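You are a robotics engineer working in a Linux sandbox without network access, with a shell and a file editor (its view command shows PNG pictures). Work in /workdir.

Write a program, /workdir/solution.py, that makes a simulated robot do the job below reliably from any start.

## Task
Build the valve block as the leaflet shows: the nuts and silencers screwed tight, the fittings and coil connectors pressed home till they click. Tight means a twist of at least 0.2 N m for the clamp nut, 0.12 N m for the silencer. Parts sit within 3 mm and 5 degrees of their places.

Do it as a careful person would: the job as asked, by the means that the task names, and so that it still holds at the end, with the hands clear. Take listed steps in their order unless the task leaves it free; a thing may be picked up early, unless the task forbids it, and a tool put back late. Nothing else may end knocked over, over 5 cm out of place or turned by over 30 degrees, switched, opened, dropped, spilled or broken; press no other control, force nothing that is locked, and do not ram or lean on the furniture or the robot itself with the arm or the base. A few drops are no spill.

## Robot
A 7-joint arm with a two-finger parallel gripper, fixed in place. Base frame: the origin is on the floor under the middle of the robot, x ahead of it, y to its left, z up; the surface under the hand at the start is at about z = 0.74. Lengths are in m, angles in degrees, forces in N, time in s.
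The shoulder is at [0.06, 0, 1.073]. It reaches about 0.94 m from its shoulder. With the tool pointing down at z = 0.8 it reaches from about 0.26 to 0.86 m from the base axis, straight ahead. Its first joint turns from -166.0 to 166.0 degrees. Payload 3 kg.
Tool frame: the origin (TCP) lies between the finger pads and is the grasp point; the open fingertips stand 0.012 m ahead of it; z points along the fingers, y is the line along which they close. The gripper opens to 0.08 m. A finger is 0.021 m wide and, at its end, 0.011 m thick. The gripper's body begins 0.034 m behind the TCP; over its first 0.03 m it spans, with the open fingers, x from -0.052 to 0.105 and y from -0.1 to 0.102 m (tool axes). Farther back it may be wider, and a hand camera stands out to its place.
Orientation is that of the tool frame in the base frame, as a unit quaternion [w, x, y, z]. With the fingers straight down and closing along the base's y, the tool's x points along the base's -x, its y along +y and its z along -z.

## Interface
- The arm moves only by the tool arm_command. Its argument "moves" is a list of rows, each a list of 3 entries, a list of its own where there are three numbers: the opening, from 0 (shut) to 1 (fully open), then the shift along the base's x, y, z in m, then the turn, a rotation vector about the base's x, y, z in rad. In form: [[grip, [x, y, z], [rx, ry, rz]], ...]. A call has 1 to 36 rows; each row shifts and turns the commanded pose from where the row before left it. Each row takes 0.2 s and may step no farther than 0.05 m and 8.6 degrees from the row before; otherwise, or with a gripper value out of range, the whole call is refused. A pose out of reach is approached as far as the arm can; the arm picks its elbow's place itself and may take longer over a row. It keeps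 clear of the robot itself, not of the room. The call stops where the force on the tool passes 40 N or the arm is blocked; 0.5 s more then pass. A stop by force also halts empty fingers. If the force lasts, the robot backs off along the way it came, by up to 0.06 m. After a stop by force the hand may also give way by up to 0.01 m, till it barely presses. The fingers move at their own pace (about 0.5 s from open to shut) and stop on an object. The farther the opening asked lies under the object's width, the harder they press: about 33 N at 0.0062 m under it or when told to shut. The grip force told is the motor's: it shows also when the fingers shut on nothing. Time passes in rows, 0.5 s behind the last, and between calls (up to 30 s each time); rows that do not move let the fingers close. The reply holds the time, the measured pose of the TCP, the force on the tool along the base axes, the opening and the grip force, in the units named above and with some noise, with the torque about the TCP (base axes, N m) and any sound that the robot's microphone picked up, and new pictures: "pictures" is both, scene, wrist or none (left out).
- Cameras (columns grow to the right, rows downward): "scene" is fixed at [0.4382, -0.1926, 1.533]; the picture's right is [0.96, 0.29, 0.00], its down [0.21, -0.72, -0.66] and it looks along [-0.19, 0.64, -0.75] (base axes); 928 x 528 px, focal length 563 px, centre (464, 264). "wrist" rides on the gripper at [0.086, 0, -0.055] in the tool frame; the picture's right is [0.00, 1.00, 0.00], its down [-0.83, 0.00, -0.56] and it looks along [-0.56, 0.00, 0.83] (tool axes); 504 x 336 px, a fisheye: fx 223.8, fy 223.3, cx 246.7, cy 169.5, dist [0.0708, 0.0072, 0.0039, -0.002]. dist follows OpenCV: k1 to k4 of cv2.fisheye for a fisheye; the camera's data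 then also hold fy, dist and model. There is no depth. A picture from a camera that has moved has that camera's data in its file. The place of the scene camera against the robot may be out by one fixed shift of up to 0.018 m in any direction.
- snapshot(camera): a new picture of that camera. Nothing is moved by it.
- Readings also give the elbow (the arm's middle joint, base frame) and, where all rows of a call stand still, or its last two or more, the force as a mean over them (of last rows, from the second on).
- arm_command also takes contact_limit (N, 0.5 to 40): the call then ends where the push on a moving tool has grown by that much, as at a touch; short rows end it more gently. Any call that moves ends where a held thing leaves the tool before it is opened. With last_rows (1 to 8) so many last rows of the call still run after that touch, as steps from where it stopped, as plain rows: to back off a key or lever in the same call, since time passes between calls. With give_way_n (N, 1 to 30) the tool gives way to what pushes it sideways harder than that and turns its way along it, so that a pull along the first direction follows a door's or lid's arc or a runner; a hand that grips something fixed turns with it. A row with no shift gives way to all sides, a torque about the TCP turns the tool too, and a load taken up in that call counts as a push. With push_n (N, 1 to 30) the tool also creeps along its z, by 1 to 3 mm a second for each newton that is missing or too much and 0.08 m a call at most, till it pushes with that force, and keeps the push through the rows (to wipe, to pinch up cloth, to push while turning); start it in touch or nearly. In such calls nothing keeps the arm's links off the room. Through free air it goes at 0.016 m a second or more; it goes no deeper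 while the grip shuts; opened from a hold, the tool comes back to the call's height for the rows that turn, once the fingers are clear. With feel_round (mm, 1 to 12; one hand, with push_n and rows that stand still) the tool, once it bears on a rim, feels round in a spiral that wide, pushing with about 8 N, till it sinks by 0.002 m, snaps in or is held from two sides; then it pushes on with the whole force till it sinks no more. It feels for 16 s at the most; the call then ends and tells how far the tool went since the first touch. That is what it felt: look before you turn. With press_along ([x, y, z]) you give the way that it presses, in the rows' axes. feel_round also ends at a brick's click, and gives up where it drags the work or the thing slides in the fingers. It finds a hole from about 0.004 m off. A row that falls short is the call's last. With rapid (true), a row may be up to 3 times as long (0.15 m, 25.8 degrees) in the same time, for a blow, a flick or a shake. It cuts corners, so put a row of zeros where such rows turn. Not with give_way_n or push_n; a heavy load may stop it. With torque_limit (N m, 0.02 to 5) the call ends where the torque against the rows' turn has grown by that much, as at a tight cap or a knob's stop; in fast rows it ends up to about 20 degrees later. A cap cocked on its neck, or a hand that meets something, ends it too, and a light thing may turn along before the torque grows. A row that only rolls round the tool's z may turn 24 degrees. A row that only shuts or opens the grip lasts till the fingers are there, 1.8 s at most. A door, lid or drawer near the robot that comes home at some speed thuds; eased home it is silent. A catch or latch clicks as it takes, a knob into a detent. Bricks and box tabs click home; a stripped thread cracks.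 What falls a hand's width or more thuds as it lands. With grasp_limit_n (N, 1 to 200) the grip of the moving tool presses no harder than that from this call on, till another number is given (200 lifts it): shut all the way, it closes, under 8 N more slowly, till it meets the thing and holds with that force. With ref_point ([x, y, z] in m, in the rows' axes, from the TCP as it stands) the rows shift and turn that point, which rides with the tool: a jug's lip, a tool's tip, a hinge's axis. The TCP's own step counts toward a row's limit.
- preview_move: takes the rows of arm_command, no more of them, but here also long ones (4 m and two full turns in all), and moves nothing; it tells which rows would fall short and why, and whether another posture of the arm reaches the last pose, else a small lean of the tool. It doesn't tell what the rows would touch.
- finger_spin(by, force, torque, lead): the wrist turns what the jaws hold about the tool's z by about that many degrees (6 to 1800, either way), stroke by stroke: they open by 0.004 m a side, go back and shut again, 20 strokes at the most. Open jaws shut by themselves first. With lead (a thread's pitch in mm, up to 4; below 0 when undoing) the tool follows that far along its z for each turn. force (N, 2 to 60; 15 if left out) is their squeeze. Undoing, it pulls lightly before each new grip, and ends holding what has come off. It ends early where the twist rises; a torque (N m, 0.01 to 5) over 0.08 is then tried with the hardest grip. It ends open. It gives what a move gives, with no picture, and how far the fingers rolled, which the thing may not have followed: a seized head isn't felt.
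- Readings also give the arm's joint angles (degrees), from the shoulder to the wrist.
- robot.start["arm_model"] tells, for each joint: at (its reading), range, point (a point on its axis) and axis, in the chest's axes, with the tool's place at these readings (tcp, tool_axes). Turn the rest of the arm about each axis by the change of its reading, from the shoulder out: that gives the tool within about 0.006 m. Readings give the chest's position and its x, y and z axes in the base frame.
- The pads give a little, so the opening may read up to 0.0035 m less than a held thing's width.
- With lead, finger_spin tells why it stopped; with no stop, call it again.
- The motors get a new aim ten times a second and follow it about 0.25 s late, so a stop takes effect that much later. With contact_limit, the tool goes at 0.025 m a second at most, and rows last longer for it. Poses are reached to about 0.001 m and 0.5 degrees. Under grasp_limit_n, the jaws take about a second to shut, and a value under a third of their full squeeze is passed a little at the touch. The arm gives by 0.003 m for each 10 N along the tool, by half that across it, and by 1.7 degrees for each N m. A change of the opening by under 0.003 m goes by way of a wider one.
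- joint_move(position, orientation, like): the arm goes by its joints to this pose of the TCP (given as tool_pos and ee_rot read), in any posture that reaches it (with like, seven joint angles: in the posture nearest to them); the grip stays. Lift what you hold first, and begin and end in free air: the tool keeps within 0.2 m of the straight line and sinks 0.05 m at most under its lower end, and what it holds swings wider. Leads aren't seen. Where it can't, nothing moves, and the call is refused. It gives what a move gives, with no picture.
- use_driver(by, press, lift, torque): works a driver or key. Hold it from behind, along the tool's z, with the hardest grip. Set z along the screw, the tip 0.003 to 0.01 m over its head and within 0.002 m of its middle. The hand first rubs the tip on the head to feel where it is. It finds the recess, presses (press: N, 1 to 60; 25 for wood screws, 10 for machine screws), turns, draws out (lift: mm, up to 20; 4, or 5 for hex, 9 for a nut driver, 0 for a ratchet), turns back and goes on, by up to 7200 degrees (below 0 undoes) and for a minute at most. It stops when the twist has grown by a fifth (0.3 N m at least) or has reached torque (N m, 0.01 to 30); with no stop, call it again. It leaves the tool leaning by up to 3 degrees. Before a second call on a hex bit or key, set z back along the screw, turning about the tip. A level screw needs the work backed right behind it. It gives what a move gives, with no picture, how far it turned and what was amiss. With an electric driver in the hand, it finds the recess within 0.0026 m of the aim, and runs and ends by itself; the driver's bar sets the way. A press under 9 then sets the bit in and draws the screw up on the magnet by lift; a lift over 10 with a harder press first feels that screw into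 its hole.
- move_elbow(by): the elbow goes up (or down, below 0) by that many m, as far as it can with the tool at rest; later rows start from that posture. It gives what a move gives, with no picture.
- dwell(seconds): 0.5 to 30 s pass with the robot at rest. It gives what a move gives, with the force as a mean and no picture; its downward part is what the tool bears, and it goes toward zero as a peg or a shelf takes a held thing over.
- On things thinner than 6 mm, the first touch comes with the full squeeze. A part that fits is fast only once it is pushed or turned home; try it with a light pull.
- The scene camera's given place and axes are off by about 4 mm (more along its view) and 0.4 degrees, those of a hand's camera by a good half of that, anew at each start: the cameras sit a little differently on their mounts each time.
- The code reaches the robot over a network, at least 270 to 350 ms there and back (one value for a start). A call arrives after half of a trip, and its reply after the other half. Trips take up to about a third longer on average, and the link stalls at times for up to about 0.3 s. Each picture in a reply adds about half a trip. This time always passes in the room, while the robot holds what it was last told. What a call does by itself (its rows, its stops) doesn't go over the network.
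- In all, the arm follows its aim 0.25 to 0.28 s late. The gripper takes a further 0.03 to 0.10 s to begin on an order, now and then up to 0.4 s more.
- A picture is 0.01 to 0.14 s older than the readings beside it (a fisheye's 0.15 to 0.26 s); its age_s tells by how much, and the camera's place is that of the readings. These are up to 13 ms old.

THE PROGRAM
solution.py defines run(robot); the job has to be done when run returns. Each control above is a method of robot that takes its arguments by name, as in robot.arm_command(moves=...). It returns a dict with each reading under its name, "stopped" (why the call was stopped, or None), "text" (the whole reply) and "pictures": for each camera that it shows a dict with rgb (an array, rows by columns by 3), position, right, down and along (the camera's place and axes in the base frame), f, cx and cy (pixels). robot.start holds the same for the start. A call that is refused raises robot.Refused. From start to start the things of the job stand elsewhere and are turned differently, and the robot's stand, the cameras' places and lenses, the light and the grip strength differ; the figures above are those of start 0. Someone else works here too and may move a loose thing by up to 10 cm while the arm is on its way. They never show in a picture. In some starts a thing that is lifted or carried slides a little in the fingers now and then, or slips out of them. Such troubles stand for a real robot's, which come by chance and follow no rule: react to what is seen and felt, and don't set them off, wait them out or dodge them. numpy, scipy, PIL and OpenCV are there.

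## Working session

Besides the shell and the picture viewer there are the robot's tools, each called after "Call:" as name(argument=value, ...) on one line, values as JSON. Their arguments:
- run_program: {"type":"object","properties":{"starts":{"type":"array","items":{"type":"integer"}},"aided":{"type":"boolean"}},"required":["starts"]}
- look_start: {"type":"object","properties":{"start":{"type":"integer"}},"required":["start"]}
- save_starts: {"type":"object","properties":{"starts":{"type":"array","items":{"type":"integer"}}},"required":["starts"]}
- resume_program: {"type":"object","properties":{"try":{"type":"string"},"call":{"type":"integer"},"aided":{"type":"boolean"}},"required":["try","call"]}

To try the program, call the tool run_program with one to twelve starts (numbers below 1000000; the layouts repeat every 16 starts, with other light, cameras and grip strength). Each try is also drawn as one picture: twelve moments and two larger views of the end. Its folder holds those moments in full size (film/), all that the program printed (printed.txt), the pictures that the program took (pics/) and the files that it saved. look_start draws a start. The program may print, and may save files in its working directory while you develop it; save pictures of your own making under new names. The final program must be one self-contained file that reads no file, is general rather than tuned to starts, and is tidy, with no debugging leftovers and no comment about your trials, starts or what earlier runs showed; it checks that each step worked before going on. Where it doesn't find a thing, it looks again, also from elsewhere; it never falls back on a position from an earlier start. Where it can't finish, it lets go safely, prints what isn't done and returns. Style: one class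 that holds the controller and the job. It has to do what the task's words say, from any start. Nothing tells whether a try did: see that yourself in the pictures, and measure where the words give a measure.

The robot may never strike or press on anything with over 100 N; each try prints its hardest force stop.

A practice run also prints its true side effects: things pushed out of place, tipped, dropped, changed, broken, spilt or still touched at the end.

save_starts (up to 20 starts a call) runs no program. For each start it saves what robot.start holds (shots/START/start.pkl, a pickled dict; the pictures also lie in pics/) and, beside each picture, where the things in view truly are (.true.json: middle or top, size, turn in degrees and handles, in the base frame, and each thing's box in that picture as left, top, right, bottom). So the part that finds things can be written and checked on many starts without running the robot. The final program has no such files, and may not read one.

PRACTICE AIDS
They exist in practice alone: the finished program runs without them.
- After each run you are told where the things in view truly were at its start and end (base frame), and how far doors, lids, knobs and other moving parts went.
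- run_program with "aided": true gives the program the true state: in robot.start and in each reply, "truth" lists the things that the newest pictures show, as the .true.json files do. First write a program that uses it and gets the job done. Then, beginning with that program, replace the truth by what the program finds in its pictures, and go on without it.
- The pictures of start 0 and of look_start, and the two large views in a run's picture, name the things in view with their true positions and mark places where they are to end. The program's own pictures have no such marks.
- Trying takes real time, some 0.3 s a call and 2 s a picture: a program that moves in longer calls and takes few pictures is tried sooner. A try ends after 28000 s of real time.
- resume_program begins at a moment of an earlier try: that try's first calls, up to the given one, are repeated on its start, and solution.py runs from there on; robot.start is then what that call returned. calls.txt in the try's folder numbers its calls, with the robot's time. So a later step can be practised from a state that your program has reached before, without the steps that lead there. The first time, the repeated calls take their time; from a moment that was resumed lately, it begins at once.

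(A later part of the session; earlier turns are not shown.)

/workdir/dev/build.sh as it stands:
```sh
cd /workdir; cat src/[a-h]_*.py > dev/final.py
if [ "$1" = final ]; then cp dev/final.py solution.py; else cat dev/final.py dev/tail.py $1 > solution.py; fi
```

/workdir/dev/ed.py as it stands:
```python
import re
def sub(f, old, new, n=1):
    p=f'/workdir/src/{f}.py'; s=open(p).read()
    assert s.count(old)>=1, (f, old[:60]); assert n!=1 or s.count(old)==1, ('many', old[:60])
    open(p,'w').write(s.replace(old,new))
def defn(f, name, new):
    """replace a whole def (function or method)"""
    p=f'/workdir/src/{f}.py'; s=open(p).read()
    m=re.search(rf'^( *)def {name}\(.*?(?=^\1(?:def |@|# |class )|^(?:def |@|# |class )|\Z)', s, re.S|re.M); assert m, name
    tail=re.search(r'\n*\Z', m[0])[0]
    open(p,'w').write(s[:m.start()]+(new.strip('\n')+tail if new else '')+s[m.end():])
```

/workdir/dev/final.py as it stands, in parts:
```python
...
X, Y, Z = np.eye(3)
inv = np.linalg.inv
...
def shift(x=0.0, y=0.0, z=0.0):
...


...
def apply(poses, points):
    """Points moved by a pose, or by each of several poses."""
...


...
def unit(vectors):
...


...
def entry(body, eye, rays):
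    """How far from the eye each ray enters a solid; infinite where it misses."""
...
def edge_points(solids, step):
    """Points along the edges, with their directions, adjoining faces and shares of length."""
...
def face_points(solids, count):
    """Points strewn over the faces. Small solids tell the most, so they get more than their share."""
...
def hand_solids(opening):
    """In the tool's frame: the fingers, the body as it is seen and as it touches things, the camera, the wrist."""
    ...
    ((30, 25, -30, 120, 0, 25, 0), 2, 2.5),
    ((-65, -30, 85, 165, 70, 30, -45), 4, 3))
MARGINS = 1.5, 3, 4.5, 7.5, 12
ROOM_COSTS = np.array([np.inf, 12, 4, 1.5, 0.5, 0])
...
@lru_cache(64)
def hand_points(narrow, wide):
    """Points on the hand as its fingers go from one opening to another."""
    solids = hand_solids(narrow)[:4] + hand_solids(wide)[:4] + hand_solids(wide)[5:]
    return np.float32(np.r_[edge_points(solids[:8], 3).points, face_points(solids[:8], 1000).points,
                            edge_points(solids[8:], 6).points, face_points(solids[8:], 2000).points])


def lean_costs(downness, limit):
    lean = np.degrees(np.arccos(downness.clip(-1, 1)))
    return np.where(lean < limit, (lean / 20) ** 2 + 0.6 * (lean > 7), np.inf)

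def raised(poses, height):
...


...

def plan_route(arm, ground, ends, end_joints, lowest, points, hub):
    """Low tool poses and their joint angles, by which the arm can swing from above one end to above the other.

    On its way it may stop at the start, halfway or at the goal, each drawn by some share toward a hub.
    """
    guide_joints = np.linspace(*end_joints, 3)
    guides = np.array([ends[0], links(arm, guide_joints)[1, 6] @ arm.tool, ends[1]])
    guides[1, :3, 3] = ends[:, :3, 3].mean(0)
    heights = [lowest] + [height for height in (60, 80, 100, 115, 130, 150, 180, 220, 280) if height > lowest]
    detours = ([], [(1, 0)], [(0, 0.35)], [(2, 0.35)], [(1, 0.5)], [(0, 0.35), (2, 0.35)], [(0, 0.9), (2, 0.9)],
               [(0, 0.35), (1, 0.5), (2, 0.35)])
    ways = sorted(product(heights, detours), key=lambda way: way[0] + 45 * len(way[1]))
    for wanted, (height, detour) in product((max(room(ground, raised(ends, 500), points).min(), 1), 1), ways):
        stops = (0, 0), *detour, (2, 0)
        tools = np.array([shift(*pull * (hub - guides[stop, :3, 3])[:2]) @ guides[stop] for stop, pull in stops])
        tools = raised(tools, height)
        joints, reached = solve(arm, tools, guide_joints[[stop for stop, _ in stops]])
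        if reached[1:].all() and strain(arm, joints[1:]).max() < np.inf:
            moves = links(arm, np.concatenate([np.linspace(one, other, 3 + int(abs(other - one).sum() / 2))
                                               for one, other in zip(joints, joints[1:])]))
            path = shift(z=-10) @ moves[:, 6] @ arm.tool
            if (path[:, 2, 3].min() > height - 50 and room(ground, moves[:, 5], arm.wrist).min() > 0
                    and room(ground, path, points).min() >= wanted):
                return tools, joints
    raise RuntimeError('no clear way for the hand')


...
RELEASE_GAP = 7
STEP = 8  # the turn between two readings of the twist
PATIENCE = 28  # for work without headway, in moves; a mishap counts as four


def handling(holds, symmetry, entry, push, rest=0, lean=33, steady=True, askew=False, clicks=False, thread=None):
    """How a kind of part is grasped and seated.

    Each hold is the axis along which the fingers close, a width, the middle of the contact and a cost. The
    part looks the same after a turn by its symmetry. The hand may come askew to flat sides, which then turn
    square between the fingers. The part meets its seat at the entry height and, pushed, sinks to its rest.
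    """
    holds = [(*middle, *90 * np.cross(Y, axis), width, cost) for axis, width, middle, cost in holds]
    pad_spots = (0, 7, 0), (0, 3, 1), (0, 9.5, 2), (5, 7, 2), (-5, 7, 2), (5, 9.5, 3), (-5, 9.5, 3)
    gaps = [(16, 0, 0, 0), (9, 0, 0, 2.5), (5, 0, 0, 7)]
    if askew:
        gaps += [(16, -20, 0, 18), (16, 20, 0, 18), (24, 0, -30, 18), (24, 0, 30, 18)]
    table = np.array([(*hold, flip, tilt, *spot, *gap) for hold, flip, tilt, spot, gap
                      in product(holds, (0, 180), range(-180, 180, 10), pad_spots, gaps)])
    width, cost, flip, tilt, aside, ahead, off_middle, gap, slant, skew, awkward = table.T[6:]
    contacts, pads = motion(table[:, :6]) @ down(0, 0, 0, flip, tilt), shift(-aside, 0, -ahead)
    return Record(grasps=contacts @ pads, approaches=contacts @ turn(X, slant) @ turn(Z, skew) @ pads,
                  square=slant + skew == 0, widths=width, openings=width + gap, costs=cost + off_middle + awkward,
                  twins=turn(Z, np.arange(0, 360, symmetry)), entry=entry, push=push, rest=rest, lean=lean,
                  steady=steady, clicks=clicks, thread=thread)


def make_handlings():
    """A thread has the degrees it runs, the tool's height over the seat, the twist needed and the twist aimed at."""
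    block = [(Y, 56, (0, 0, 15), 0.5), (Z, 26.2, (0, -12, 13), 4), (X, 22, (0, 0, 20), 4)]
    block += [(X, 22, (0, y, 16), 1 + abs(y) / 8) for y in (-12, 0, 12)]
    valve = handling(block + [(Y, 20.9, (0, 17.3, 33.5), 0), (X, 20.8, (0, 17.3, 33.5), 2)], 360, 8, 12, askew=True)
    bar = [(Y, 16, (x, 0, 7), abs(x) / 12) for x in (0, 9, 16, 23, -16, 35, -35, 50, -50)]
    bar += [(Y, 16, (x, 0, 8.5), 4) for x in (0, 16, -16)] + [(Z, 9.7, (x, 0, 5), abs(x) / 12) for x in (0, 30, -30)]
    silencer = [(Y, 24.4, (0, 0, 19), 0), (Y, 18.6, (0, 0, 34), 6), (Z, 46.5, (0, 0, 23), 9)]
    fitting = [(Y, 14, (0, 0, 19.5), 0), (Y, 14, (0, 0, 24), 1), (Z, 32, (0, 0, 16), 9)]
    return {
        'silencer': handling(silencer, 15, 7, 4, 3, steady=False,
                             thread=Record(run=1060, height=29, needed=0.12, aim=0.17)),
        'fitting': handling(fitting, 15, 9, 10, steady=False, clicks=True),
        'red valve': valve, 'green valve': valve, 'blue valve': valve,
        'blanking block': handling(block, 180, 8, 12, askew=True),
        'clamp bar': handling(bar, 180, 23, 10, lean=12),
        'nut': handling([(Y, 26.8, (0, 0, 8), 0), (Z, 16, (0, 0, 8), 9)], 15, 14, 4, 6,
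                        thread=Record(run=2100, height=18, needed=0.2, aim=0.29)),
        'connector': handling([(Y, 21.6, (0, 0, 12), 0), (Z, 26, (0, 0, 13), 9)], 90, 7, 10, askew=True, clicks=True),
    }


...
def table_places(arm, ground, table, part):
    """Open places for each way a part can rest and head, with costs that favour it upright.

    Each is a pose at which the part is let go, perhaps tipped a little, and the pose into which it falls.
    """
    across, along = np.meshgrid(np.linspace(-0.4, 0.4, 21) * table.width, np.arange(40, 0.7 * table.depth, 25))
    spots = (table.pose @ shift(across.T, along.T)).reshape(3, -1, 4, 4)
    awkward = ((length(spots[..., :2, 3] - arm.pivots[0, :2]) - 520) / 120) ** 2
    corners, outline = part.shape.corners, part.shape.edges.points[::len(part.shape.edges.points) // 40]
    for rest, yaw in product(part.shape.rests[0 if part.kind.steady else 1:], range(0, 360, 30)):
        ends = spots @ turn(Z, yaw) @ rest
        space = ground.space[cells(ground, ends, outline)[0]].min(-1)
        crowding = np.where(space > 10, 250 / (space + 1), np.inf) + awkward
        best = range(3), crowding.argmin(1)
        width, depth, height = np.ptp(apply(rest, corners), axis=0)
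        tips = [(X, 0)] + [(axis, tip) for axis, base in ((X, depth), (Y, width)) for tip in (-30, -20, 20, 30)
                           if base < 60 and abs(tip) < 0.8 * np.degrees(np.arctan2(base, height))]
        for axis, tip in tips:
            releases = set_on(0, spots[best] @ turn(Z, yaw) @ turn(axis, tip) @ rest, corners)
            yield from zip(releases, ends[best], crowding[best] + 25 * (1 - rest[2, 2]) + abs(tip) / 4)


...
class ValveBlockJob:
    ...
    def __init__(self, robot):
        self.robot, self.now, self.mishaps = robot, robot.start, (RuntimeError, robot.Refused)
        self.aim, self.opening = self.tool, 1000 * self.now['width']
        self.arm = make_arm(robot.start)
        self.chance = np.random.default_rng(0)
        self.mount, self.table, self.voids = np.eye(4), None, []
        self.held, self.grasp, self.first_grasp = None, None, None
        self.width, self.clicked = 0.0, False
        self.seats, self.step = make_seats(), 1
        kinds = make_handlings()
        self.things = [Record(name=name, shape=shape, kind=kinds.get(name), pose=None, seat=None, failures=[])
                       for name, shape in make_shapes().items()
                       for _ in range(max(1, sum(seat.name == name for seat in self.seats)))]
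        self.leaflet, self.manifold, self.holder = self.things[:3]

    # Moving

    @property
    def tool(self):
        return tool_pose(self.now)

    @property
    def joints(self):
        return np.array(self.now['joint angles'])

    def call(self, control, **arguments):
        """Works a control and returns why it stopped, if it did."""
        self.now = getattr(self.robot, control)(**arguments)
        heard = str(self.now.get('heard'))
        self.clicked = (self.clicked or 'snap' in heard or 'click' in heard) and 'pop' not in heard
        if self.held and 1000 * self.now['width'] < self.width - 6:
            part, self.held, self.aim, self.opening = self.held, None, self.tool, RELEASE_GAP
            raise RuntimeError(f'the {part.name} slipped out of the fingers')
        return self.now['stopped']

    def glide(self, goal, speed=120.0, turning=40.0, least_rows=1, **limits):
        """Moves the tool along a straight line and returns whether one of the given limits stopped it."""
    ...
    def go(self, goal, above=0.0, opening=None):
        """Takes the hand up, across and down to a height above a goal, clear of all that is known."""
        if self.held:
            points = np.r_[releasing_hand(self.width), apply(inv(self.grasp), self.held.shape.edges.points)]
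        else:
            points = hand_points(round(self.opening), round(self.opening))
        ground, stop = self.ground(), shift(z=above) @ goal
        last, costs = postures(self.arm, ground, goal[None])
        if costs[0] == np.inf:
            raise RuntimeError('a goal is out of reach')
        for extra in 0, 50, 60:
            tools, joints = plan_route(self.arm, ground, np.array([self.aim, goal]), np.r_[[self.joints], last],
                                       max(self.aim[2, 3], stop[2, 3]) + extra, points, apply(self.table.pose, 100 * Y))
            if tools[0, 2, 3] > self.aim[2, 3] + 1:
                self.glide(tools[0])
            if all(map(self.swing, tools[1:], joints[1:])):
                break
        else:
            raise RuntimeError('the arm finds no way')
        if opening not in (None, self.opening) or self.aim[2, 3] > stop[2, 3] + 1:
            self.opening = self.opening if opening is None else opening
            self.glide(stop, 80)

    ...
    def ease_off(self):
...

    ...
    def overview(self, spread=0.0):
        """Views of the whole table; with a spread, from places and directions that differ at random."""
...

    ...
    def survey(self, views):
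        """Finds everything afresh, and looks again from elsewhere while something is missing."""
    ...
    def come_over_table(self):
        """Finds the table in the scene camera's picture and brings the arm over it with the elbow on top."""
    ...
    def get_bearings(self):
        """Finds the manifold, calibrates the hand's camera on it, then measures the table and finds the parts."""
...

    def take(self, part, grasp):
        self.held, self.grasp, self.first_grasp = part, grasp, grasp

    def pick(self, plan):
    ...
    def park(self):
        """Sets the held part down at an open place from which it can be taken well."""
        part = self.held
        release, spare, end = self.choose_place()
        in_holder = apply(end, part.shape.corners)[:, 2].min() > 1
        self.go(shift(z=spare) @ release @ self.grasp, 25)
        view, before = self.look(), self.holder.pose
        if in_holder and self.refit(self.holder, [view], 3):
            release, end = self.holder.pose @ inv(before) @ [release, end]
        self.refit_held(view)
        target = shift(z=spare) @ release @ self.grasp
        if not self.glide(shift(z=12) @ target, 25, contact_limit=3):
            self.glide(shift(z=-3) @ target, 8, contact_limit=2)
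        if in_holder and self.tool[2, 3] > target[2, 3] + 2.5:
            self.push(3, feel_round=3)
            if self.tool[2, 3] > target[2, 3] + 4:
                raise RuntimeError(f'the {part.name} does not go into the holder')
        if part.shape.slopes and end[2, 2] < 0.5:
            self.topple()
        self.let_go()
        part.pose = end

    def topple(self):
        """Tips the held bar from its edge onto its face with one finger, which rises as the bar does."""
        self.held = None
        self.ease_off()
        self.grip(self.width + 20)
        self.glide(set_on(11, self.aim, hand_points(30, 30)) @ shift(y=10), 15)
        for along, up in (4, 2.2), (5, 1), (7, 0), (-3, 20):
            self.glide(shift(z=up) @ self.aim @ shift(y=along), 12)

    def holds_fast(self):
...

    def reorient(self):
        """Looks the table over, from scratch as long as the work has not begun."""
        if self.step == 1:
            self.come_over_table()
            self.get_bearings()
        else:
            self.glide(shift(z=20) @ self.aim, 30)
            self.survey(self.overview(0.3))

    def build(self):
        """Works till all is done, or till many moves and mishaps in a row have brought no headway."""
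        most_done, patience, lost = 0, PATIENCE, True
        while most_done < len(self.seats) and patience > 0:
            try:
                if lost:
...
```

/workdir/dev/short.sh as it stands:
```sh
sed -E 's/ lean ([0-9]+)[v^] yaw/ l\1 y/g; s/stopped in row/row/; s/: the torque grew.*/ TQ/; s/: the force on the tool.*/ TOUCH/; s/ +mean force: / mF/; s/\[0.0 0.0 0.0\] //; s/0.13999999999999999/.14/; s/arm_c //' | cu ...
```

```bash
cd /workdir/dev; python3 - <<'E'
from ed import *
# partial slip
sub('h_job', """        if self.held and 1000 * self.now['width'] < self.width - 6:
            part, self.held, self.aim, self.opening = self.held, None, self.tool, RELEASE_GAP
            raise RuntimeError(f'the {part.name} slipped out of the fingers')
        return self.now['stopped']
""", """        if self.held:
            self.check_hold()
        return self.now['stopped']

    def check_hold(self):
        \"\"\"Notices by the opening when the held part is gone, or has slid down and hangs by a narrower piece.\"\"\"
        part, width = self.held, 1000 * self.now['width']
        if width < 3:
            self.held, self.aim, self.opening = None, self.tool, RELEASE_GAP
            raise RuntimeError(f'the {part.name} slipped out of the fingers')
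        if width < self.width - 6:
            self.aim, self.width = self.tool, width
            self.take(part, self.grasp @ inv(self.tool) @ shift(z=12) @ self.tool, dangling=True)
            raise RuntimeError(f'the {part.name} slid down in the fingers')
""")
sub('h_job', """    def take(self, part, grasp):
        self.held, self.grasp, self.first_grasp = part, grasp, grasp
""", """    def take(self, part, grasp, dangling=False):
        self.held, self.grasp, self.first_grasp, self.dangling = part, grasp, grasp, dangling
""")
sub('h_job', "self.width, self.clicked = 0.0, False", "self.width, self.dangling, self.clicked = 0.0, False, False")
defn('h_job', 'reorient', '''
    def reorient(self):
        """Looks the table over, from scratch as long as the work has not begun."""
        if self.step == 1:
            self.come_over_table()
            self.get_bearings()
            return
        self.glide(shift(z=20) @ self.aim, 30)
        self.glide(raised(self.aim, 140))
        self.glide(shift(*20 * unit((self.hub - self.aim[:3, 3])[:2])) @ self.aim)
        if self.held and self.dangling:
            self.park()
        self.survey(self.overview(0.3))
''')
sub('h_job', """    def call(self, control""", """    @property
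    def hub(self):
        \"\"\"A place on the table over which the arm has room to all sides.\"\"\"
        return apply(self.table.pose, 100 * Y)

    def call(self, control""")
sub('h_job', """        for extra in 0, 50, 60:
            tools, joints = plan_route(self.arm, ground, np.array([self.aim, goal]), np.r_[[self.joints], last],
                                       max(self.aim[2, 3], stop[2, 3]) + extra, points, apply(self.table.pose, 100 * Y))
""", """        for extra, detours in (0, DETOURS), (30, DETOURS[-3:]), (60, DETOURS[-1:]):
            tools, joints = plan_route(self.arm, ground, np.array([self.aim, goal]), np.r_[[self.joints], last],
                                       max(self.aim[2, 3], stop[2, 3]) + extra, points, self.hub, detours)
""")
sub('f_arm', "def plan_route(arm, ground, ends, end_joints, lowest, points, hub):", "def plan_route(arm, ground, ends, end_joints, lowest, points, hub, detours):")
sub('f_arm', """    On its way it may stop at the start, halfway or at the goal, each drawn by some share toward a hub.
""", """    A detour stops at the start (0), halfway (1) or at the goal (2), each drawn by some share toward a hub.
""")
sub('f_arm', """    detours = ([], [(1, 0)], [(0, 0.35)], [(2, 0.35)], [(1, 0.5)], [(0, 0.35), (2, 0.35)], [(0, 0.9), (2, 0.9)],
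               [(0, 0.35), (1, 0.5), (2, 0.35)])
""", "")
sub('f_arm', """MARGINS = 1.5""", """DETOURS = ([], [(1, 0)], [(0, 0.35)], [(2, 0.35)], [(1, 0.5)], [(0, 0.35), (2, 0.35)],
           [(0, 0.35), (1, 0.5), (2, 0.35)], [(0, 0.9), (2, 0.9)])
MARGINS = 1.5""")
sub('f_arm', "((-65, -30, 85, 165, 70, 30, -45), 4, 3))", "((-65, -30, 85, 165, 70, 30, -45), 4, 6))")
defn('f_arm', 'hand_points', '''
def hand_points(narrow, wide):
    """Points on the hand as its fingers go from one opening to another, too close in front to let a stud through."""
    fingers, body = hand_solids(narrow)[:4] + hand_solids(wide)[:4], hand_solids(wide)[5:]
    eyes = np.mgrid[-55:110:5.0, -110:110:5, 0:1].reshape(3, -1).T
    depths = np.min([entry(piece, eyes, -Z[None]) for piece in body], 0)
    front = eyes[depths < np.inf] - np.outer(depths[depths < np.inf], Z)
    return np.float32(np.r_[edge_points(fingers, 3).points, face_points(fingers, 1000).points,
                            edge_points(body, 6).points, face_points(body, 1500).points, front])
''')
sub('g_plan', "PATIENCE = 28", "PATIENCE = 40")
# bar
sub('g_plan', """def handling(holds, symmetry, entry, push, rest=0, lean=33, steady=True, askew=False, clicks=False, thread=None):""",
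"""def handling(holds, symmetry, entry, push, rest=0, lean=33, thread=None,
             steady=True, topples=False, askew=False, clicks=False):""")
sub('g_plan', "steady=steady, clicks=clicks, thread=thread)", "thread=thread, steady=steady, topples=topples, clicks=clicks)")
sub('g_plan', """    square between the fingers. The part meets its seat at the entry height and, pushed, sinks to its rest.
""", """    square between the fingers. The part meets its seat at the entry height and, pushed, sinks to its rest.
    On the table it may stand steadily or not, and may have to be toppled from its edge onto its foot.
""")
sub('g_plan', "[(Z, 9.7, (x, 0, 5), abs(x) / 12) for x in (0, 30, -30)]", "[(Z, 9.7, (x, 4, 5), abs(x) / 12) for x in (0, 30, -30)]")
sub('g_plan', "handling(bar, 180, 23, 10, lean=12)", "handling(bar, 180, 23, 10, lean=12, topples=True)")
sub('g_plan', """    for rest, yaw in product(part.shape.rests[0 if part.kind.steady else 1:], range(0, 360, 30)):
""", """    rests = part.shape.rests[0 if part.kind.steady else 1:1 if part.kind.topples else None]
    for rest, yaw in product(rests, range(0, 360, 30)):
""")
sub('g_plan', """        for axis, tip in tips:
""", """        tips += [(X, tip) for tip in (-70, -66, 66, 70) if part.kind.topples]
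        for axis, tip in tips:
""")
sub('h_job', """        if part.shape.slopes and end[2, 2] < 0.5:
""", """        if part.kind.topples and release[2, 2] < 0.5:
""")
defn('h_job', 'topple', '''
    def topple(self):
        """Pushes the held part, which leans on its edge, over onto its foot."""
        self.held, side = None, -np.sign(self.aim[2, 1]) * unit(self.aim[:2, 1])
        self.ease_off()
        self.opening = self.width + 4
        self.glide(shift(*2.5 * side, 0.5) @ self.aim, 6)
        self.glide(shift(*9 * side, 1.5) @ self.aim, 10)
''')
E
cd ..; sh dev/build.sh; cd dev; export OMP_NUM_THREADS=1; grep -n "plan_route" *.py | grep -v final; cat p1.py; python3 -c "
from final import *
print(len(hand_points(20,30)))"
```

```text
q2.py:12:t,qq=plan_route(j.arm,j.ground(),np.array([j.aim,T]),np.r_[[j.joints],q],100,hand_points(21,21),apply(j.table.pose,100*Y)); print(t[:,:3,3].round(),qq.round())
q3.py:8:t,qq=plan_route(j.arm,g,np.array([T,G]),np.r_[[j.joints],q],50,pts,apply(j.table.pose,100*Y)); print(apply(inv(j.table.pose),t[:,:3,3]).round(),qq.round())
q4.py:7:  t,qq=plan_route(j.arm,g,np.array([j.aim,G]),np.r_[[j.joints],q],h,hand_points(21,21),apply(j.table.pose,100*Y)); print(t[:,:3,3].round(),qq.round())
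r1.py:10:            t,_=plan_route(j.arm,g,np.array([up,tools[b]]),np.array([qa,q[b]]),max(up[2,3],tools[b][2,3]+30),hp,apply(j.table.pose,100*Y)); H.append((t[0,2,3],len(t)))
r4.py:3:t,q=plan_route(*pickle.load(open('/tmp/route.pkl','rb'))); print(t[:,:3,3].round(),q.round())
import sys,pickle,time; sys.path.insert(0,'/workdir/dev')
from final import *
import final
W={**pickle.load(open('x0.pkl','rb')),**pickle.load(open('x1.pkl','rb'))}
SH=make_shapes(); final.make_shapes=lambda:SH
class Sim(ValveBlockJob):
    def where(s,P): return (inv(s.manifold.pose)@P)[:3,3].round().astype(int).tolist()
    def glide(s,goal,*a,**k): s.aim=goal; s.now=dict(s.now,**{'joint angles':solve(s.arm,goal[None],s.joints)[0][0]}); return False
    def swing(s,goal,j): s.aim=goal; s.now=dict(s.now,**{'joint angles':j}); s.log.append(f'^{goal[2,3]:.0f}'); return True
    tool=property(lambda s:s.aim if hasattr(s,'aim') else tool_pose(s.now))
    def look(s): return None
    def refit(s,*a): return True
    def refit_held(s,v,**k): pass
    def refit_manifold(s,v): pass
    def check_seated(s,*a): pass
    def inspect(s,part,tool,opening): s.go(tool, max(100 - tool[2, 3], 60), opening)
    def grip(s,o): s.opening=o; s.now=dict(s.now,width=(o or s.width)/1000)
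    def press_home(s,t): s.log.append(f'put l{np.degrees(np.arccos(-t[2,2].clip(-1,1))):.0f} r{room(s.ground(),t[None],releasing_hand(s.width))[0]}'); return True
    def pick(s,p):
        t=p.start@p.approach; s.log.append(f'\n  {p.part.name} {s.where(p.start)} c{p.cost:.1f} w{p.width:.0f}+{p.opening-p.width:.0f} l{np.degrees(np.arccos(-t[2,2].clip(-1,1))):.0f} r{room(s.ground(p.part),t[None],hand_points(round(p.width),round(p.opening)))[0]}'+('' if p.seats else ' PARK')+f' q{postures(s.arm,s.ground(),t[None])[0][0][2:6].round()}'); s.worst.append((round(p.cost),p.part.name,'' if p.seats else 'PARK')); super().pick(p)
    def choose_place(s):
        r=super().choose_place(); t=r[0]@s.grasp; s.log.append(f'release l{np.degrees(np.arccos(-t[2,2].clip(-1,1))):.0f} tip{length(spin(r[0],r[2])):.0f} sp{r[1]}'); return r
    def topple(s): s.toppled=True
    def park(s):
        part=s.held; s.toppled=False; super().park()
        if s.toppled: part.pose=shift(*part.pose[:2,3],0)@level_axes(part.pose)
        s.log.append(f'parked {s.where(part.pose)} {part.pose[2,2]:.1f}')
    def push(s,*a,**k): pass
    def screw(s,seat):
        st,span=s.screwing_arc(seat,seat.part.kind.widths[0]); s.go(st,30); s.glide(st@turn(Z,span*0)); s.log.append(f'span {span}'); seat.done=True
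for n in eval(sys.argv[1]):
    j=Sim(Record(Refused=KeyError,start=pickle.load(open(f'../shots/{n}/start.pkl','rb')))); j.table,th=W[n]; j.log=[]; j.worst=[]; t0=time.time()
    for nm,P,q in th:
        t=[t for t in j.things if t.name==nm and t.pose is None][0]
        t.pose=P
    g=j.table.pose@down(0,115,215,90); j.swing(g,postures(j.arm,j.ground(),g[None])[0][0])
    try:
        for k in range(60):
            if all(s.done for s in j.seats): break
            j.advance()
    except RuntimeError as e: j.log.append(f'FAIL {e}'); j.worst.append((99,str(e)))
    print(n,f'{time.time()-t0:.0f}s',*(j.log if len(sys.argv)>2 else [[w for w in j.worst if w[0]>7],'maxz',max(int(x[1:]) for x in j.log[2:] if x[0]=='^')]),flush=True)
5183
```

```bash
cd /workdir/dev; export OMP_NUM_THREADS=1; sed -i '/if s.toppled: part.pose/d' p1.py; (python3 p1.py "[11]" v > /tmp/a.txt 2>&1 &  python3 p1.py "[9]" v > /tmp/b.txt 2>&1; wait); cat /tmp/a.txt /tmp/b.txt
```

```text
11 109s ^215 ^215 
  silencer [112, 238, 0] c0.9 w24+16 l0 r5 q[ 0. 50. -0. 59.] ^100 ^130 put l0 r4 ^100 span 124 ^115 
  silencer [237, -66, 12] c33.6 w24+16 l20 r5 PARK q[  0. 149.  -9. -19.] ^100 release l50 tip20 sp0 ^80 ^80 parked [287, -7, 8] 1.0 ^115 
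  silencer [287, -7, 8] c2.0 w24+16 l0 r4 q[  0. 121.  -0.  25.] ^100 ^121 put l0 r3 ^100 span 124 ^100 
  fitting [337, 74, 0] c0.7 w14+16 l0 r5 q[ 0. 99.  0. 36.] ^100 ^122 put l0 r4 ^100 
  fitting [93, 88, 0] c2.7 w14+16 l0 r3 q[  0. 106.  -0.  33.] ^100 ^126 put l0 r5 ^101 
  fitting [136, -83, 0] c3.1 w14+16 l0 r3 q[  0. 142.  -0.  14.] ^100 ^126 put l0 r4 ^115 
  blue valve [-218, 70, 0] c1.2 w21+16 l0 r5 q[ 0. 93. -0. 40.] ^101 ^150 put l0 r5 ^119 
  blanking block [-194, -17, 0] c3.3 w22+16 l0 r4 q[  0. 112.  -0.  29.] ^100 ^130 put l0 r3 ^115 
  red valve [-305, -31, 0] c10.0 w21+16 l10 r3 q[  0. 102.  16.  30.] ^103 ^138 put l10 r3 ^121 
  green valve [-287, 29, 0] c10.6 w21+16 l20 r3 q[ 30. 103. -47.  17.] ^103 ^180 put l20 r4 ^121 
  clamp bar [-22, 150, 12] c43.5 w10+16 l1 r3 PARK q[ 0. 84. -1. 44.] ^100 release l20 tip70 sp0 ^100 parked [-251, 26, 0] 1.0 ^100 
  clamp bar [-251, 26, 0] c4.1 w16+16 l0 r5 q[ 0. 99. -0. 35.] ^100 ^115 put l0 r4 ^136 
  nut [238, 151, 0] c1.5 w27+16 l0 r5 q[ 0. 84. -0. 42.] ^100 ^118 put l0 r3 ^136 span 240 ^115 
  nut [19, -94, 0] c3.2 w27+16 l0 r4 q[  0. 142.  -0.  12.] ^100 ^120 put l0 r4 ^138 span 240 ^115 
  connector [-211, 144, 0] c1.7 w22+16 l0 r5 q[ 0. 64. -0. 52.] ^100 ^125 put l0 r3 ^136 
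  connector [-248, 241, 0] c8.0 w22+16 l30 r5 q[  0.  49. -13.  24.] ^100 ^124 put l30 r3 ^150 
  connector [-58, -93, 0] c10.1 w22+16 l20 r3 q[  0. 133.  99.   7.] ^100 ^150 put l20 r3
9 219s ^215 ^215 
  silencer [279, 160, 0] c0.6 w24+16 l0 r5 q[  0. 146.  -0.  11.] ^100 ^130 put l0 r4 ^100 span 124 ^115 ^115 
  silencer [293, 292, 0] c7.3 w24+16 l10 r5 q[  0. 122.  26.  19.] ^100 ^130 put l10 r3 ^115 span 120 ^115 
  fitting [-72, 189, 0] c0.6 w14+16 l0 r5 q[  0. 119.  -0.  26.] ^100 ^122 put l0 r4 ^100 
  fitting [37, 206, 0] c1.1 w14+16 l0 r5 q[  0. 128.  -0.  21.] ^100 ^122 put l0 r4 ^130 
  fitting [168, -107, 0] c12.1 w14+16 l30 r3 q[  0. 170.  -1.  33.] ^130 ^128 put l30 r5 ^103 
  clamp bar [-11, 116, 12] c20.5 w16+16 l0 r4 PARK q[  0. 139.  -0.  15.] ^100 release l0 tip0 sp0 ^60 parked [194, 150, 0] 1.0 ^101 
  green valve [-119, 202, 0] c0.6 w21+16 l0 r4 q[  0. 109.  -0.  32.] ^101 ^136 put l0 r5 ^119 
  blanking block [-256, 231, 0] c1.9 w56+16 l0 r4 q[ 0. 78. -0. 46.] ^100 ^117 put l0 r4 ^115 
  red valve [-206, -57, 0] c3.9 w21+16 l0 r5 q[-30. 132.  37.  25.] ^101 ^150 put l0 r5 ^119 
  blue valve [-318, 160, 0] c17.9 w21+16 l0 r5 PARK q[ 0. 83. -0. 45.] ^101 release l0 tip0 sp0 ^66 parked [-223, 149, 0] 1.0 ^101 
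  blue valve [-223, 149, 0] c0.3 w21+16 l0 r5 q[  0. 106.  -0.  34.] ^101 ^150 put l0 r5 ^119 
  clamp bar [194, 150, 0] c4.5 w16+16 l0 r5 q[  0. 148.  -0.   9.] ^100 ^115 put l0 r4 ^136 
  nut [105, 168, 0] c1.5 w27+16 l0 r5 q[  0. 139.  -0.  13.] ^100 ^118 put l0 r3 ^136 span 240 ^115 
  nut [184, 210, 0] c2.8 w27+16 l0 r5 q[  0. 135.  -0.  16.] ^100 ^118 put l0 r3 ^136 span 240 ^115 
  connector [-6, 171, 0] c1.5 w22+16 l0 r5 q[  0. 130.  -0.  19.] ^100 ^125 put l0 r3 ^136 
  connector [-297, 35, 0] c1.6 w22+16 l0 r5 q[  0. 103.  -0.  33.] ^100 ^150 put l0 r3 ^136 
  connector [-222, 11, 0] c2.3 w22+16 l0 r5 q[  0. 121.   0.  24.] ^100 ^150 put l0 r3
```

Call:
run_program(starts=[187,185,196], aided=true)

```text
start 187: the program ran to its end; ended at 1452 s after 721 calls; force stops 0; side effects: none; picture: runs/025_start187/film.png
truly, at the start (base frame, m): solenoid valve middle [0.266, 0.667, 0.763], turned 122.0 degrees; solenoid valve middle [0.189, 0.687, 0.763], turned 97.0 degrees; blanking block middle [0.222, 0.588, 0.753], turned -176.0 degrees; solenoid valve middle [0.134, 0.657, 0.763], turned 47.0 degrees; clamp bar middle [0.467, 0.586, 0.751], turned -85.0 degrees; clamp nut middle [0.318, 0.384, 0.748], turned -57.0 degrees; clamp nut middle [0.647, 0.401, 0.748], turned 45.0 degrees; silencer middle [0.619, 0.552, 0.763], turned 165.0 degrees; silencer middle [0.473, 0.236, 0.752], turned 130.0 degrees; push-in fitting middle [0.409, 0.308, 0.756], turned -29.0 degrees; push-in fitting middle [0.499, 0.459, 0.756], turned 11.0 degrees; push-in fitting middle [0.661, 0.278, 0.756], turned 176.0 degrees; coil connector middle [0.323, 0.715, 0.753], turned 152.0 degrees; coil connector middle [0.264, 0.438, 0.753], turned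 -90.0 degrees; coil connector middle [0.366, 0.809, 0.753], turned -121.0 degrees; valve manifold middle [0.371, 0.463, 0.78], turned -45.0 degrees
truly, at the end (base frame, m): solenoid valve middle [0.344, 0.511, 0.794], turned -45.0 degrees; solenoid valve middle [0.37, 0.485, 0.794], turned -45.0 degrees; blanking block middle [0.395, 0.46, 0.784], turned -45.0 degrees; solenoid valve middle [0.421, 0.434, 0.794], turned -45.0 degrees; clamp bar middle [0.379, 0.468, 0.802], turned 135.0 degrees; clamp nut middle [0.311, 0.536, 0.815], turned -14.0 degrees; clamp nut middle [0.446, 0.4, 0.815], turned 41.0 degrees; silencer middle [0.265, 0.527, 0.787], turned -73.0 degrees; silencer middle [0.437, 0.354, 0.787], turned 94.0 degrees; push-in fitting middle [0.385, 0.399, 0.777], turned -58.0 degrees; push-in fitting middle [0.335, 0.45, 0.777], turned 112.0 degrees; push-in fitting middle [0.309, 0.476, 0.777], turned 160.0 degrees; coil connector middle [0.356, 0.523, 0.825], turned 135.0 degrees; coil connector middle [0.382, 0.497, 0.825], turned -45.0 degrees; coil connector middle [0.433, 0.446, 0.825], turned 45.0 degrees; valve manifold middle [0.371, 0.461, 0.78], turned -45.0 degrees
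The valve block is built.
twists [0.17, 0.17, 0.29, 0.36] real 1577
t 1452 calls 721 cpu 231

start 185: the program ran to its end; ended at 1438 s after 680 calls; force stops 0; side effects: none; picture: runs/025_start185/film.png
truly, at the start (base frame, m): solenoid valve middle [0.5, 0.583, 0.763], turned 177.0 degrees; solenoid valve middle [0.542, 0.384, 0.763], turned -114.0 degrees; blanking block middle [0.572, 0.521, 0.753], turned 41.0 degrees; solenoid valve middle [0.283, 0.471, 0.763], turned 129.0 degrees; clamp bar middle [0.456, 0.276, 0.757], turned -91.0 degrees; clamp nut middle [0.551, 0.081, 0.748], turned -152.0 degrees; clamp nut middle [0.508, 0.16, 0.748], turned 161.0 degrees; silencer middle [0.5, -0.014, 0.763], turned 34.0 degrees; silencer middle [0.632, -0.028, 0.763], turned -116.0 degrees; push-in fitting middle [0.546, 0.228, 0.756], turned 67.0 degrees; push-in fitting middle [0.234, 0.097, 0.756], turned 4.0 degrees; push-in fitting middle [0.529, 0.337, 0.756], turned -32.0 degrees; coil connector middle [0.375, 0.562, 0.753], turned -92.0 degrees; coil connector middle [0.511, 0.271, 0.753], turned -17.0 degrees; coil connector middle [0.351, 0.487, 0.753], turned -33.0 degrees; valve manifold middle [0.34, 0.265, 0.78], turned -90.0 degrees
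truly, at the end (base frame, m): solenoid valve middle [0.356, 0.318, 0.794], turned -90.0 degrees; solenoid valve middle [0.356, 0.282, 0.794], turned -90.0 degrees; blanking block middle [0.356, 0.246, 0.784], turned 90.0 degrees; solenoid valve middle [0.356, 0.21, 0.794], turned -90.0 degrees; clamp bar middle [0.35, 0.263, 0.802], turned 90.0 degrees; clamp nut middle [0.349, 0.168, 0.815], turned -115.0 degrees; clamp nut middle [0.35, 0.36, 0.815], turned 153.0 degrees; silencer middle [0.311, 0.386, 0.787], turned 132.0 degrees; silencer middle [0.31, 0.142, 0.787], turned 56.0 degrees; push-in fitting middle [0.306, 0.282, 0.777], turned 148.0 degrees; push-in fitting middle [0.305, 0.21, 0.777], turned 40.0 degrees; push-in fitting middle [0.306, 0.318, 0.777], turned -35.0 degrees; coil connector middle [0.373, 0.282, 0.825], turned -90.0 degrees; coil connector middle [0.373, 0.318, 0.825], turned -1.0 degrees; coil connector middle [0.373, 0.21, 0.825], turned 180.0 degrees; valve manifold middle [0.339, 0.264, 0.78], turned -90.0 degrees
Setback: the blue valve slipped out of the fingers.
Setback: the connector slipped out of the fingers.
The valve block is built.
twists [0.2, 0.27, 0.34, 0.36] real 1551
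t 1438 calls 680 cpu 328

start 196: the program ran to its end; ended at 1363 s after 666 calls; force stops 0; side effects: none; picture: runs/025_start196/film.png
truly, at the start (base frame, m): solenoid valve middle [0.357, 0.735, 0.763], turned -65.0 degrees; solenoid valve middle [0.202, 0.55, 0.763], turned 106.0 degrees; blanking block middle [0.227, 0.63, 0.753], turned 0.0 degrees; solenoid valve middle [0.311, 0.668, 0.763], turned 23.0 degrees; clamp bar middle [0.4, 0.469, 0.756], turned 123.0 degrees; clamp nut middle [0.544, 0.327, 0.748], turned -36.0 degrees; clamp nut middle [0.617, 0.33, 0.748], turned -145.0 degrees; silencer middle [0.589, 0.289, 0.763], turned 139.0 degrees; silencer middle [0.683, 0.328, 0.763], turned 68.0 degrees; push-in fitting middle [0.55, 0.447, 0.756], turned -148.0 degrees; push-in fitting middle [0.636, 0.23, 0.756], turned 157.0 degrees; push-in fitting middle [0.481, 0.334, 0.756], turned 131.0 degrees; coil connector middle [0.419, 0.552, 0.753], turned -56.0 degrees; coil connector middle [0.155, 0.479, 0.753], turned 39.0 degrees; coil connector middle [0.484, 0.514, 0.753], turned -178.0 degrees; valve manifold middle [0.336, 0.357, 0.78], turned -45.0 degrees
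truly, at the end (base frame, m): solenoid valve middle [0.308, 0.406, 0.794], turned -45.0 degrees; solenoid valve middle [0.333, 0.381, 0.794], turned -45.0 degrees; blanking block middle [0.358, 0.355, 0.784], turned -45.0 degrees; solenoid valve middle [0.383, 0.33, 0.794], turned -45.0 degrees; clamp bar middle [0.341, 0.364, 0.802], turned -45.0 degrees; clamp nut middle [0.409, 0.295, 0.815], turned -50.0 degrees; clamp nut middle [0.274, 0.432, 0.815], turned -150.0 degrees; silencer middle [0.399, 0.249, 0.787], turned 120.0 degrees; silencer middle [0.228, 0.423, 0.787], turned 171.0 degrees; push-in fitting middle [0.272, 0.371, 0.777], turned -128.0 degrees; push-in fitting middle [0.297, 0.345, 0.777], turned -128.0 degrees; push-in fitting middle [0.348, 0.294, 0.777], turned -55.0 degrees; coil connector middle [0.32, 0.418, 0.825], turned -44.0 degrees; coil connector middle [0.395, 0.342, 0.825], turned -45.0 degrees; coil connector middle [0.345, 0.393, 0.825], turned 135.0 degrees; valve manifold middle [0.334, 0.356, 0.78], turned -45.0 degrees
Setback: the silencer slipped out of the fingers.
Setback: the blue valve slid down in the fingers.
The valve block is built.
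twists [0.25, 0.2, 0.45, 0.53] real 1472
t 1363 calls 666 cpu 267
```

```bash
cd /workdir; n=$(grep -n ">topple" runs/025_start187/log.txt | head -1 | cut -d: -f1); sed -n "$((n-14)),$((n+30))p" runs/025_start187/log.txt | sh dev/short.sh 170; n=$(grep -n "slid down" runs/025_start196/log.txt | head -1 | cut -d: -f1); sed -n "$((n-4)),$((n+26))p" runs/025_start196/log.txt | sh dev/short.sh 170
```

```text
   grasp [-5.4 -5.0 13.7] [0.000 1.000 0.000]
 >park
  >choose_place
  <choose_place release [-193.5 75.7 7.5] l70 y 30.2 spare 0 end [-193.6 75.8 0.1] l0 y 30.2 cpu 8.2
  #420 839s 2x [0.0 0.0 42.7] r0 g0  -> [-16.1 152.3 78.3] l2 y -219.7 F[-0.9 -0.6 -1.0] Tz-0.02 w9.2 g21  
  #421 842s joint   -> [-188.8 78.0 79.4] l20 y -150.1 F[-0.3 0.5 -1.5] Tz0.01 w9.2 g21  
  #422 843s 3x [0.0 0.0 -32.9] r0 g0  -> [-187.2 78.6 47.4] l20 y -149.6 F[-0.5 -0.7 -0.8] Tz0.02 w9.2 g22  
  #423 look
  >refit_held 
     settle q0.78 seen0.60 moved [1.4 -0.2 0.5] [0.3 -0.5 0.1]
     settle q0.78 seen0.60 moved [-3.2 1.1 0.4] [0.5 -0.8 0.2]
    grasp [-3.9 -5.0 13.2] [-0.001 1.000 0.008]
  #424 846s 3x [-1.3 0.3 -13.5] r1 g0 conta=3 -> [-189.1 77.2 34.3] l21 y -149.6 F[-0.4 0.8 -0.2] Tz0.00 w9.2 g21  
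  #425 849s 10x [0.0 0.0 -15.0] r0 g0 conta=2 -> [-190.1 78.8 22.5] l21 y -149.6 F[0.7 -0.3 0.6] Tz-0.02 w9.2 g20 STOP row 10 TOUCH
  >topple
   #426 851s 3x [0.6 2.4 0.5] r0 g14  -> [-190.8 79.6 23.7] l20 y -149.6 F[1.1 -0.7 0.6] Tz0.00 w13.4 g0  
   #427 852s 5x [2.3 8.7 1.5] r0 g14  -> [-196.0 87.2 24.2] l20 y -149.6 F[0.2 -0.3 -0.4] Tz-0.02 w13.3 g0  
  >let_go
   #428 854s 1x r0 g17  -> [-195.8 87.2 24.1] l20 y -149.6 F[0.9 0.0 0.0] Tz0.02 w16.3 g0 mF[-0.09, 0.11, 0.16]
   #429 856s 5x [0.0 0.0 25.0] r0 g17  -> [-195.3 88.0 50.1] l20 y -149.6 F[-0.6 -0.1 0.7] Tz0.03 w16.3 g0  
<move  plan clamp bar cost 44.1 seats False w10/26 at [-14.7 152.7 24.2] l2 y -219.8 cpu 14.3
>choose
 >plan clamp bar [-193.6 75.8 0.1] l0 y 30.2
 <plan plan clamp bar cost 4.4 seats True w16/32 at [-207.4 67.7 16.6] l0 y 30.2 cpu 0.7
<choose plan clamp bar cost 4.4 seats True w16/32 at [-207.4 67.7 16.6] l0 y 30.2 cpu 0.7
>move plan clamp bar cost 4.4 seats True w16/32 at [-207.4 67.7 16.6] l0 y 30.2
 >inspect clamp bar [-193.6 75.8 0.1] l0 y 30.2  32.000
  #430 858s 3x [0.0 0.0 50.5] r0 g17  -> [-195.7 87.7 100.2] l20 y -149.6 F[-0.5 0.1 0.4] Tz-0.04 w16.3 g0  
  #431 864s joint   -> [-207.9 68.1 100.5] l0 y 30.1 F[0.2 0.3 0.2] Tz-0.03 w16.3 g0  
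  #432 865s 1x r0 g32  -> [-207.8 68.2 100.5] l0 y 30.1 F[0.0 0.3 -0.2] Tz0.02 w32.5 g0 mF[-0.18, -0.13, -0.21]
  #433 look
    identify q0.86 seen0.99 [-199.3 84.8 11.3] l90 y -60.8
  #434 868s 1x [0.0 0.0 5.0] r0 g32  -> [-207.0 66.7 104.3] l0 y 30.1 F[-0.5 0.1 0.2] Tz0.01 w32.5 g0  
  #435 870s joint   -> [-193.9 75.4 104.7] l0 y -254.7 F[-0.5 0.5 -0.6] Tz0.00 w32.5 g0  
  #436 look
  #437 875s joint   -> [-193.5 75.8 104.4] l0 y -174.8 F[0.0 -0.5 -0.4] Tz-0.01 w32.5 g0  
  #438 look
    identify q0.77 seen3.20 [-194.6 76.7 8.3] l90 y -86.4
 <inspect  clamp bar [-194.6 76.7 8.3] l90 y -86.4 cpu 3.5
 >plan clamp bar [-194.6 76.7 8.3] l90 y -86.4
 <plan plan clamp bar cost 41.3 seats False w10/26 at [-197.1 81.1 21.8] l0 y 29.8 cpu 0.9
 >pick plan clamp bar cost 41.3 seats False w10/26 at [-197.1 81.1 21.8] l0 y 29.8
  #439 882s joint   -> [-196.6 81.0 104.8] l0 y 30.0 F[-0.1 -0.5 -0.1] Tz0.01 w32.5 g0  
  #440 884s 4x [0.0 0.0 -53.1] r0 g26  -> [-198.1 80.9 52.8] l0 y 30.0 F[0.8 0.7 0.1] Tz0.01 w25.4 g0  
  #441 look
  #351 736s 2x [-0.0 -0.4 -6.0] r0 g37  -> [-251.9 93.3 64.8] l0 y -179.6 F[0.3 -0.1 -0.3] Tz-0.01 w37.2 g0  
  #352 738s 5x [0.0 0.0 -24.0] r0 g37 conta=4.0 -> [-251.3 93.7 40.9] l0 y -179.6 F[-0.1 0.0 0.4] Tz0.00 w37.2 g0  
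  #353 739s 1x r0 g0  -> [-251.9 93.6 40.9] l0 y -179.6 F[0.0 -0.4 -0.4] Tz0.01 w20.8 g34 mF[0.07, -0.07, 0.06]
  #354 740s 3x [0.0 0.0 12.0] r0 g0 conta=10 -> [-251.2 92.9 53.0] l0 y -179.6 F[0.5 0.7 -0.6] Tz0.03 w9.2 g34  
  MISHAP the blue valve slid down in the fingers
   grasp [0.6 17.3 52.8] [-0.000 0.000 -1.000]
<move  plan blue valve cost 0.2 seats True w21/37 at [-250.3 93.6 40.6] l0 y -180.1 cpu 1.8
#355 742s 4x [0.0 0.0 20.0] r0 g0  -> [-251.2 92.4 72.3] l0 y -179.6 F[-0.7 0.1 -0.7] Tz-0.01 w9.2 g34  
#356 744s 3x [0.0 0.0 67.0] r0 g0  -> [-250.2 92.5 139.2] l0 y -179.6 F[-0.2 -0.5 -1.1] Tz0.01 w9.2 g34  
#357 745s 1x [7.4 -18.6 0.0] r0 g0  -> [-233.0 85.3 139.9] l0 y -179.6 F[0.1 -0.2 -0.6] Tz0.02 w9.2 g34  
>park
 >choose_place
 <choose_place release [-250.3 76.3 0.1] l0 y -30.1 spare 0 end [-250.3 76.3 0.1] l0 y -30.1 cpu 6.8
 #358 753s joint   -> [-242.0 92.0 140.0] l0 y -209.9 F[-0.2 0.5 -1.4] Tz0.00 w9.2 g34  
 #359 755s 4x [0.0 0.0 -62.1] r0 g0  -> [-242.6 92.3 78.2] l0 y -210.3 F[0.7 -0.3 -1.0] Tz0.03 w9.2 g34  
 #360 look
 >refit_held 
    settle q0.83 seen1.28 moved [0.0 -0.7 -0.2] [-0.0 -0.1 0.2]
    settle q0.84 seen1.28 moved [0.1 -0.6 -0.1] [0.6 -0.2 -0.2]
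   grasp [1.3 17.5 53.0] [-0.001 0.001 -1.000]
 #361 758s 3x [0.1 0.6 -12.9] r0 g0 conta=3 -> [-242.6 92.0 65.2] l0 y -210.3 F[-0.2 -0.2 -1.2] Tz0.01 w9.2 g34  
 #362 760s 10x [0.0 0.0 -15.0] r0 g0 conta=2 -> [-242.3 92.0 52.8] l0 y -210.3 F[-0.8 -0.3 -0.1] Tz0.02 w9.2 g34 STOP row 10 TOUCH
 >let_go
  #363 762s 1x r0 g16  -> [-242.3 92.0 52.8] l0 y -210.3 F[-0.3 -0.2 0.5] Tz0.01 w16.2 g0 mF[0.24, -0.01, -0.1]
  #364 764s 5x [0.0 0.0 25.0] r0 g16  -> [-242.5 91.9 77.2] l0 y -210.3 F[0.1 -0.2 0.9] Tz-0.02 w16.2 g0  
#365 766s 6x [0.0 0.0 137.2] r0 g16  -> [-242.9 92.3 215.2] l0 y -210.3 F[0.0 0.4 -0.2] Tz-0.01 w16.2 g0  
#366 769s joint   -> [0.0 -0.5 215.2] l0 y 89.1 F[-0.8 -0.6 -0.3] Tz-0.03 w16.2 g0  
#367 look
#368 771s joint   -> [-171.1 0.1 214.9] l0 y 80.8 F[0.4 -0.2 -0.3] Tz-0.01 w16.2 g0  
#369 look
#370 775s joint   -> [-166.8 123.2 215.3] l0 y -234.5 F[0.3 -0.8 0.6] Tz-0.01 w16.2 g0  
```

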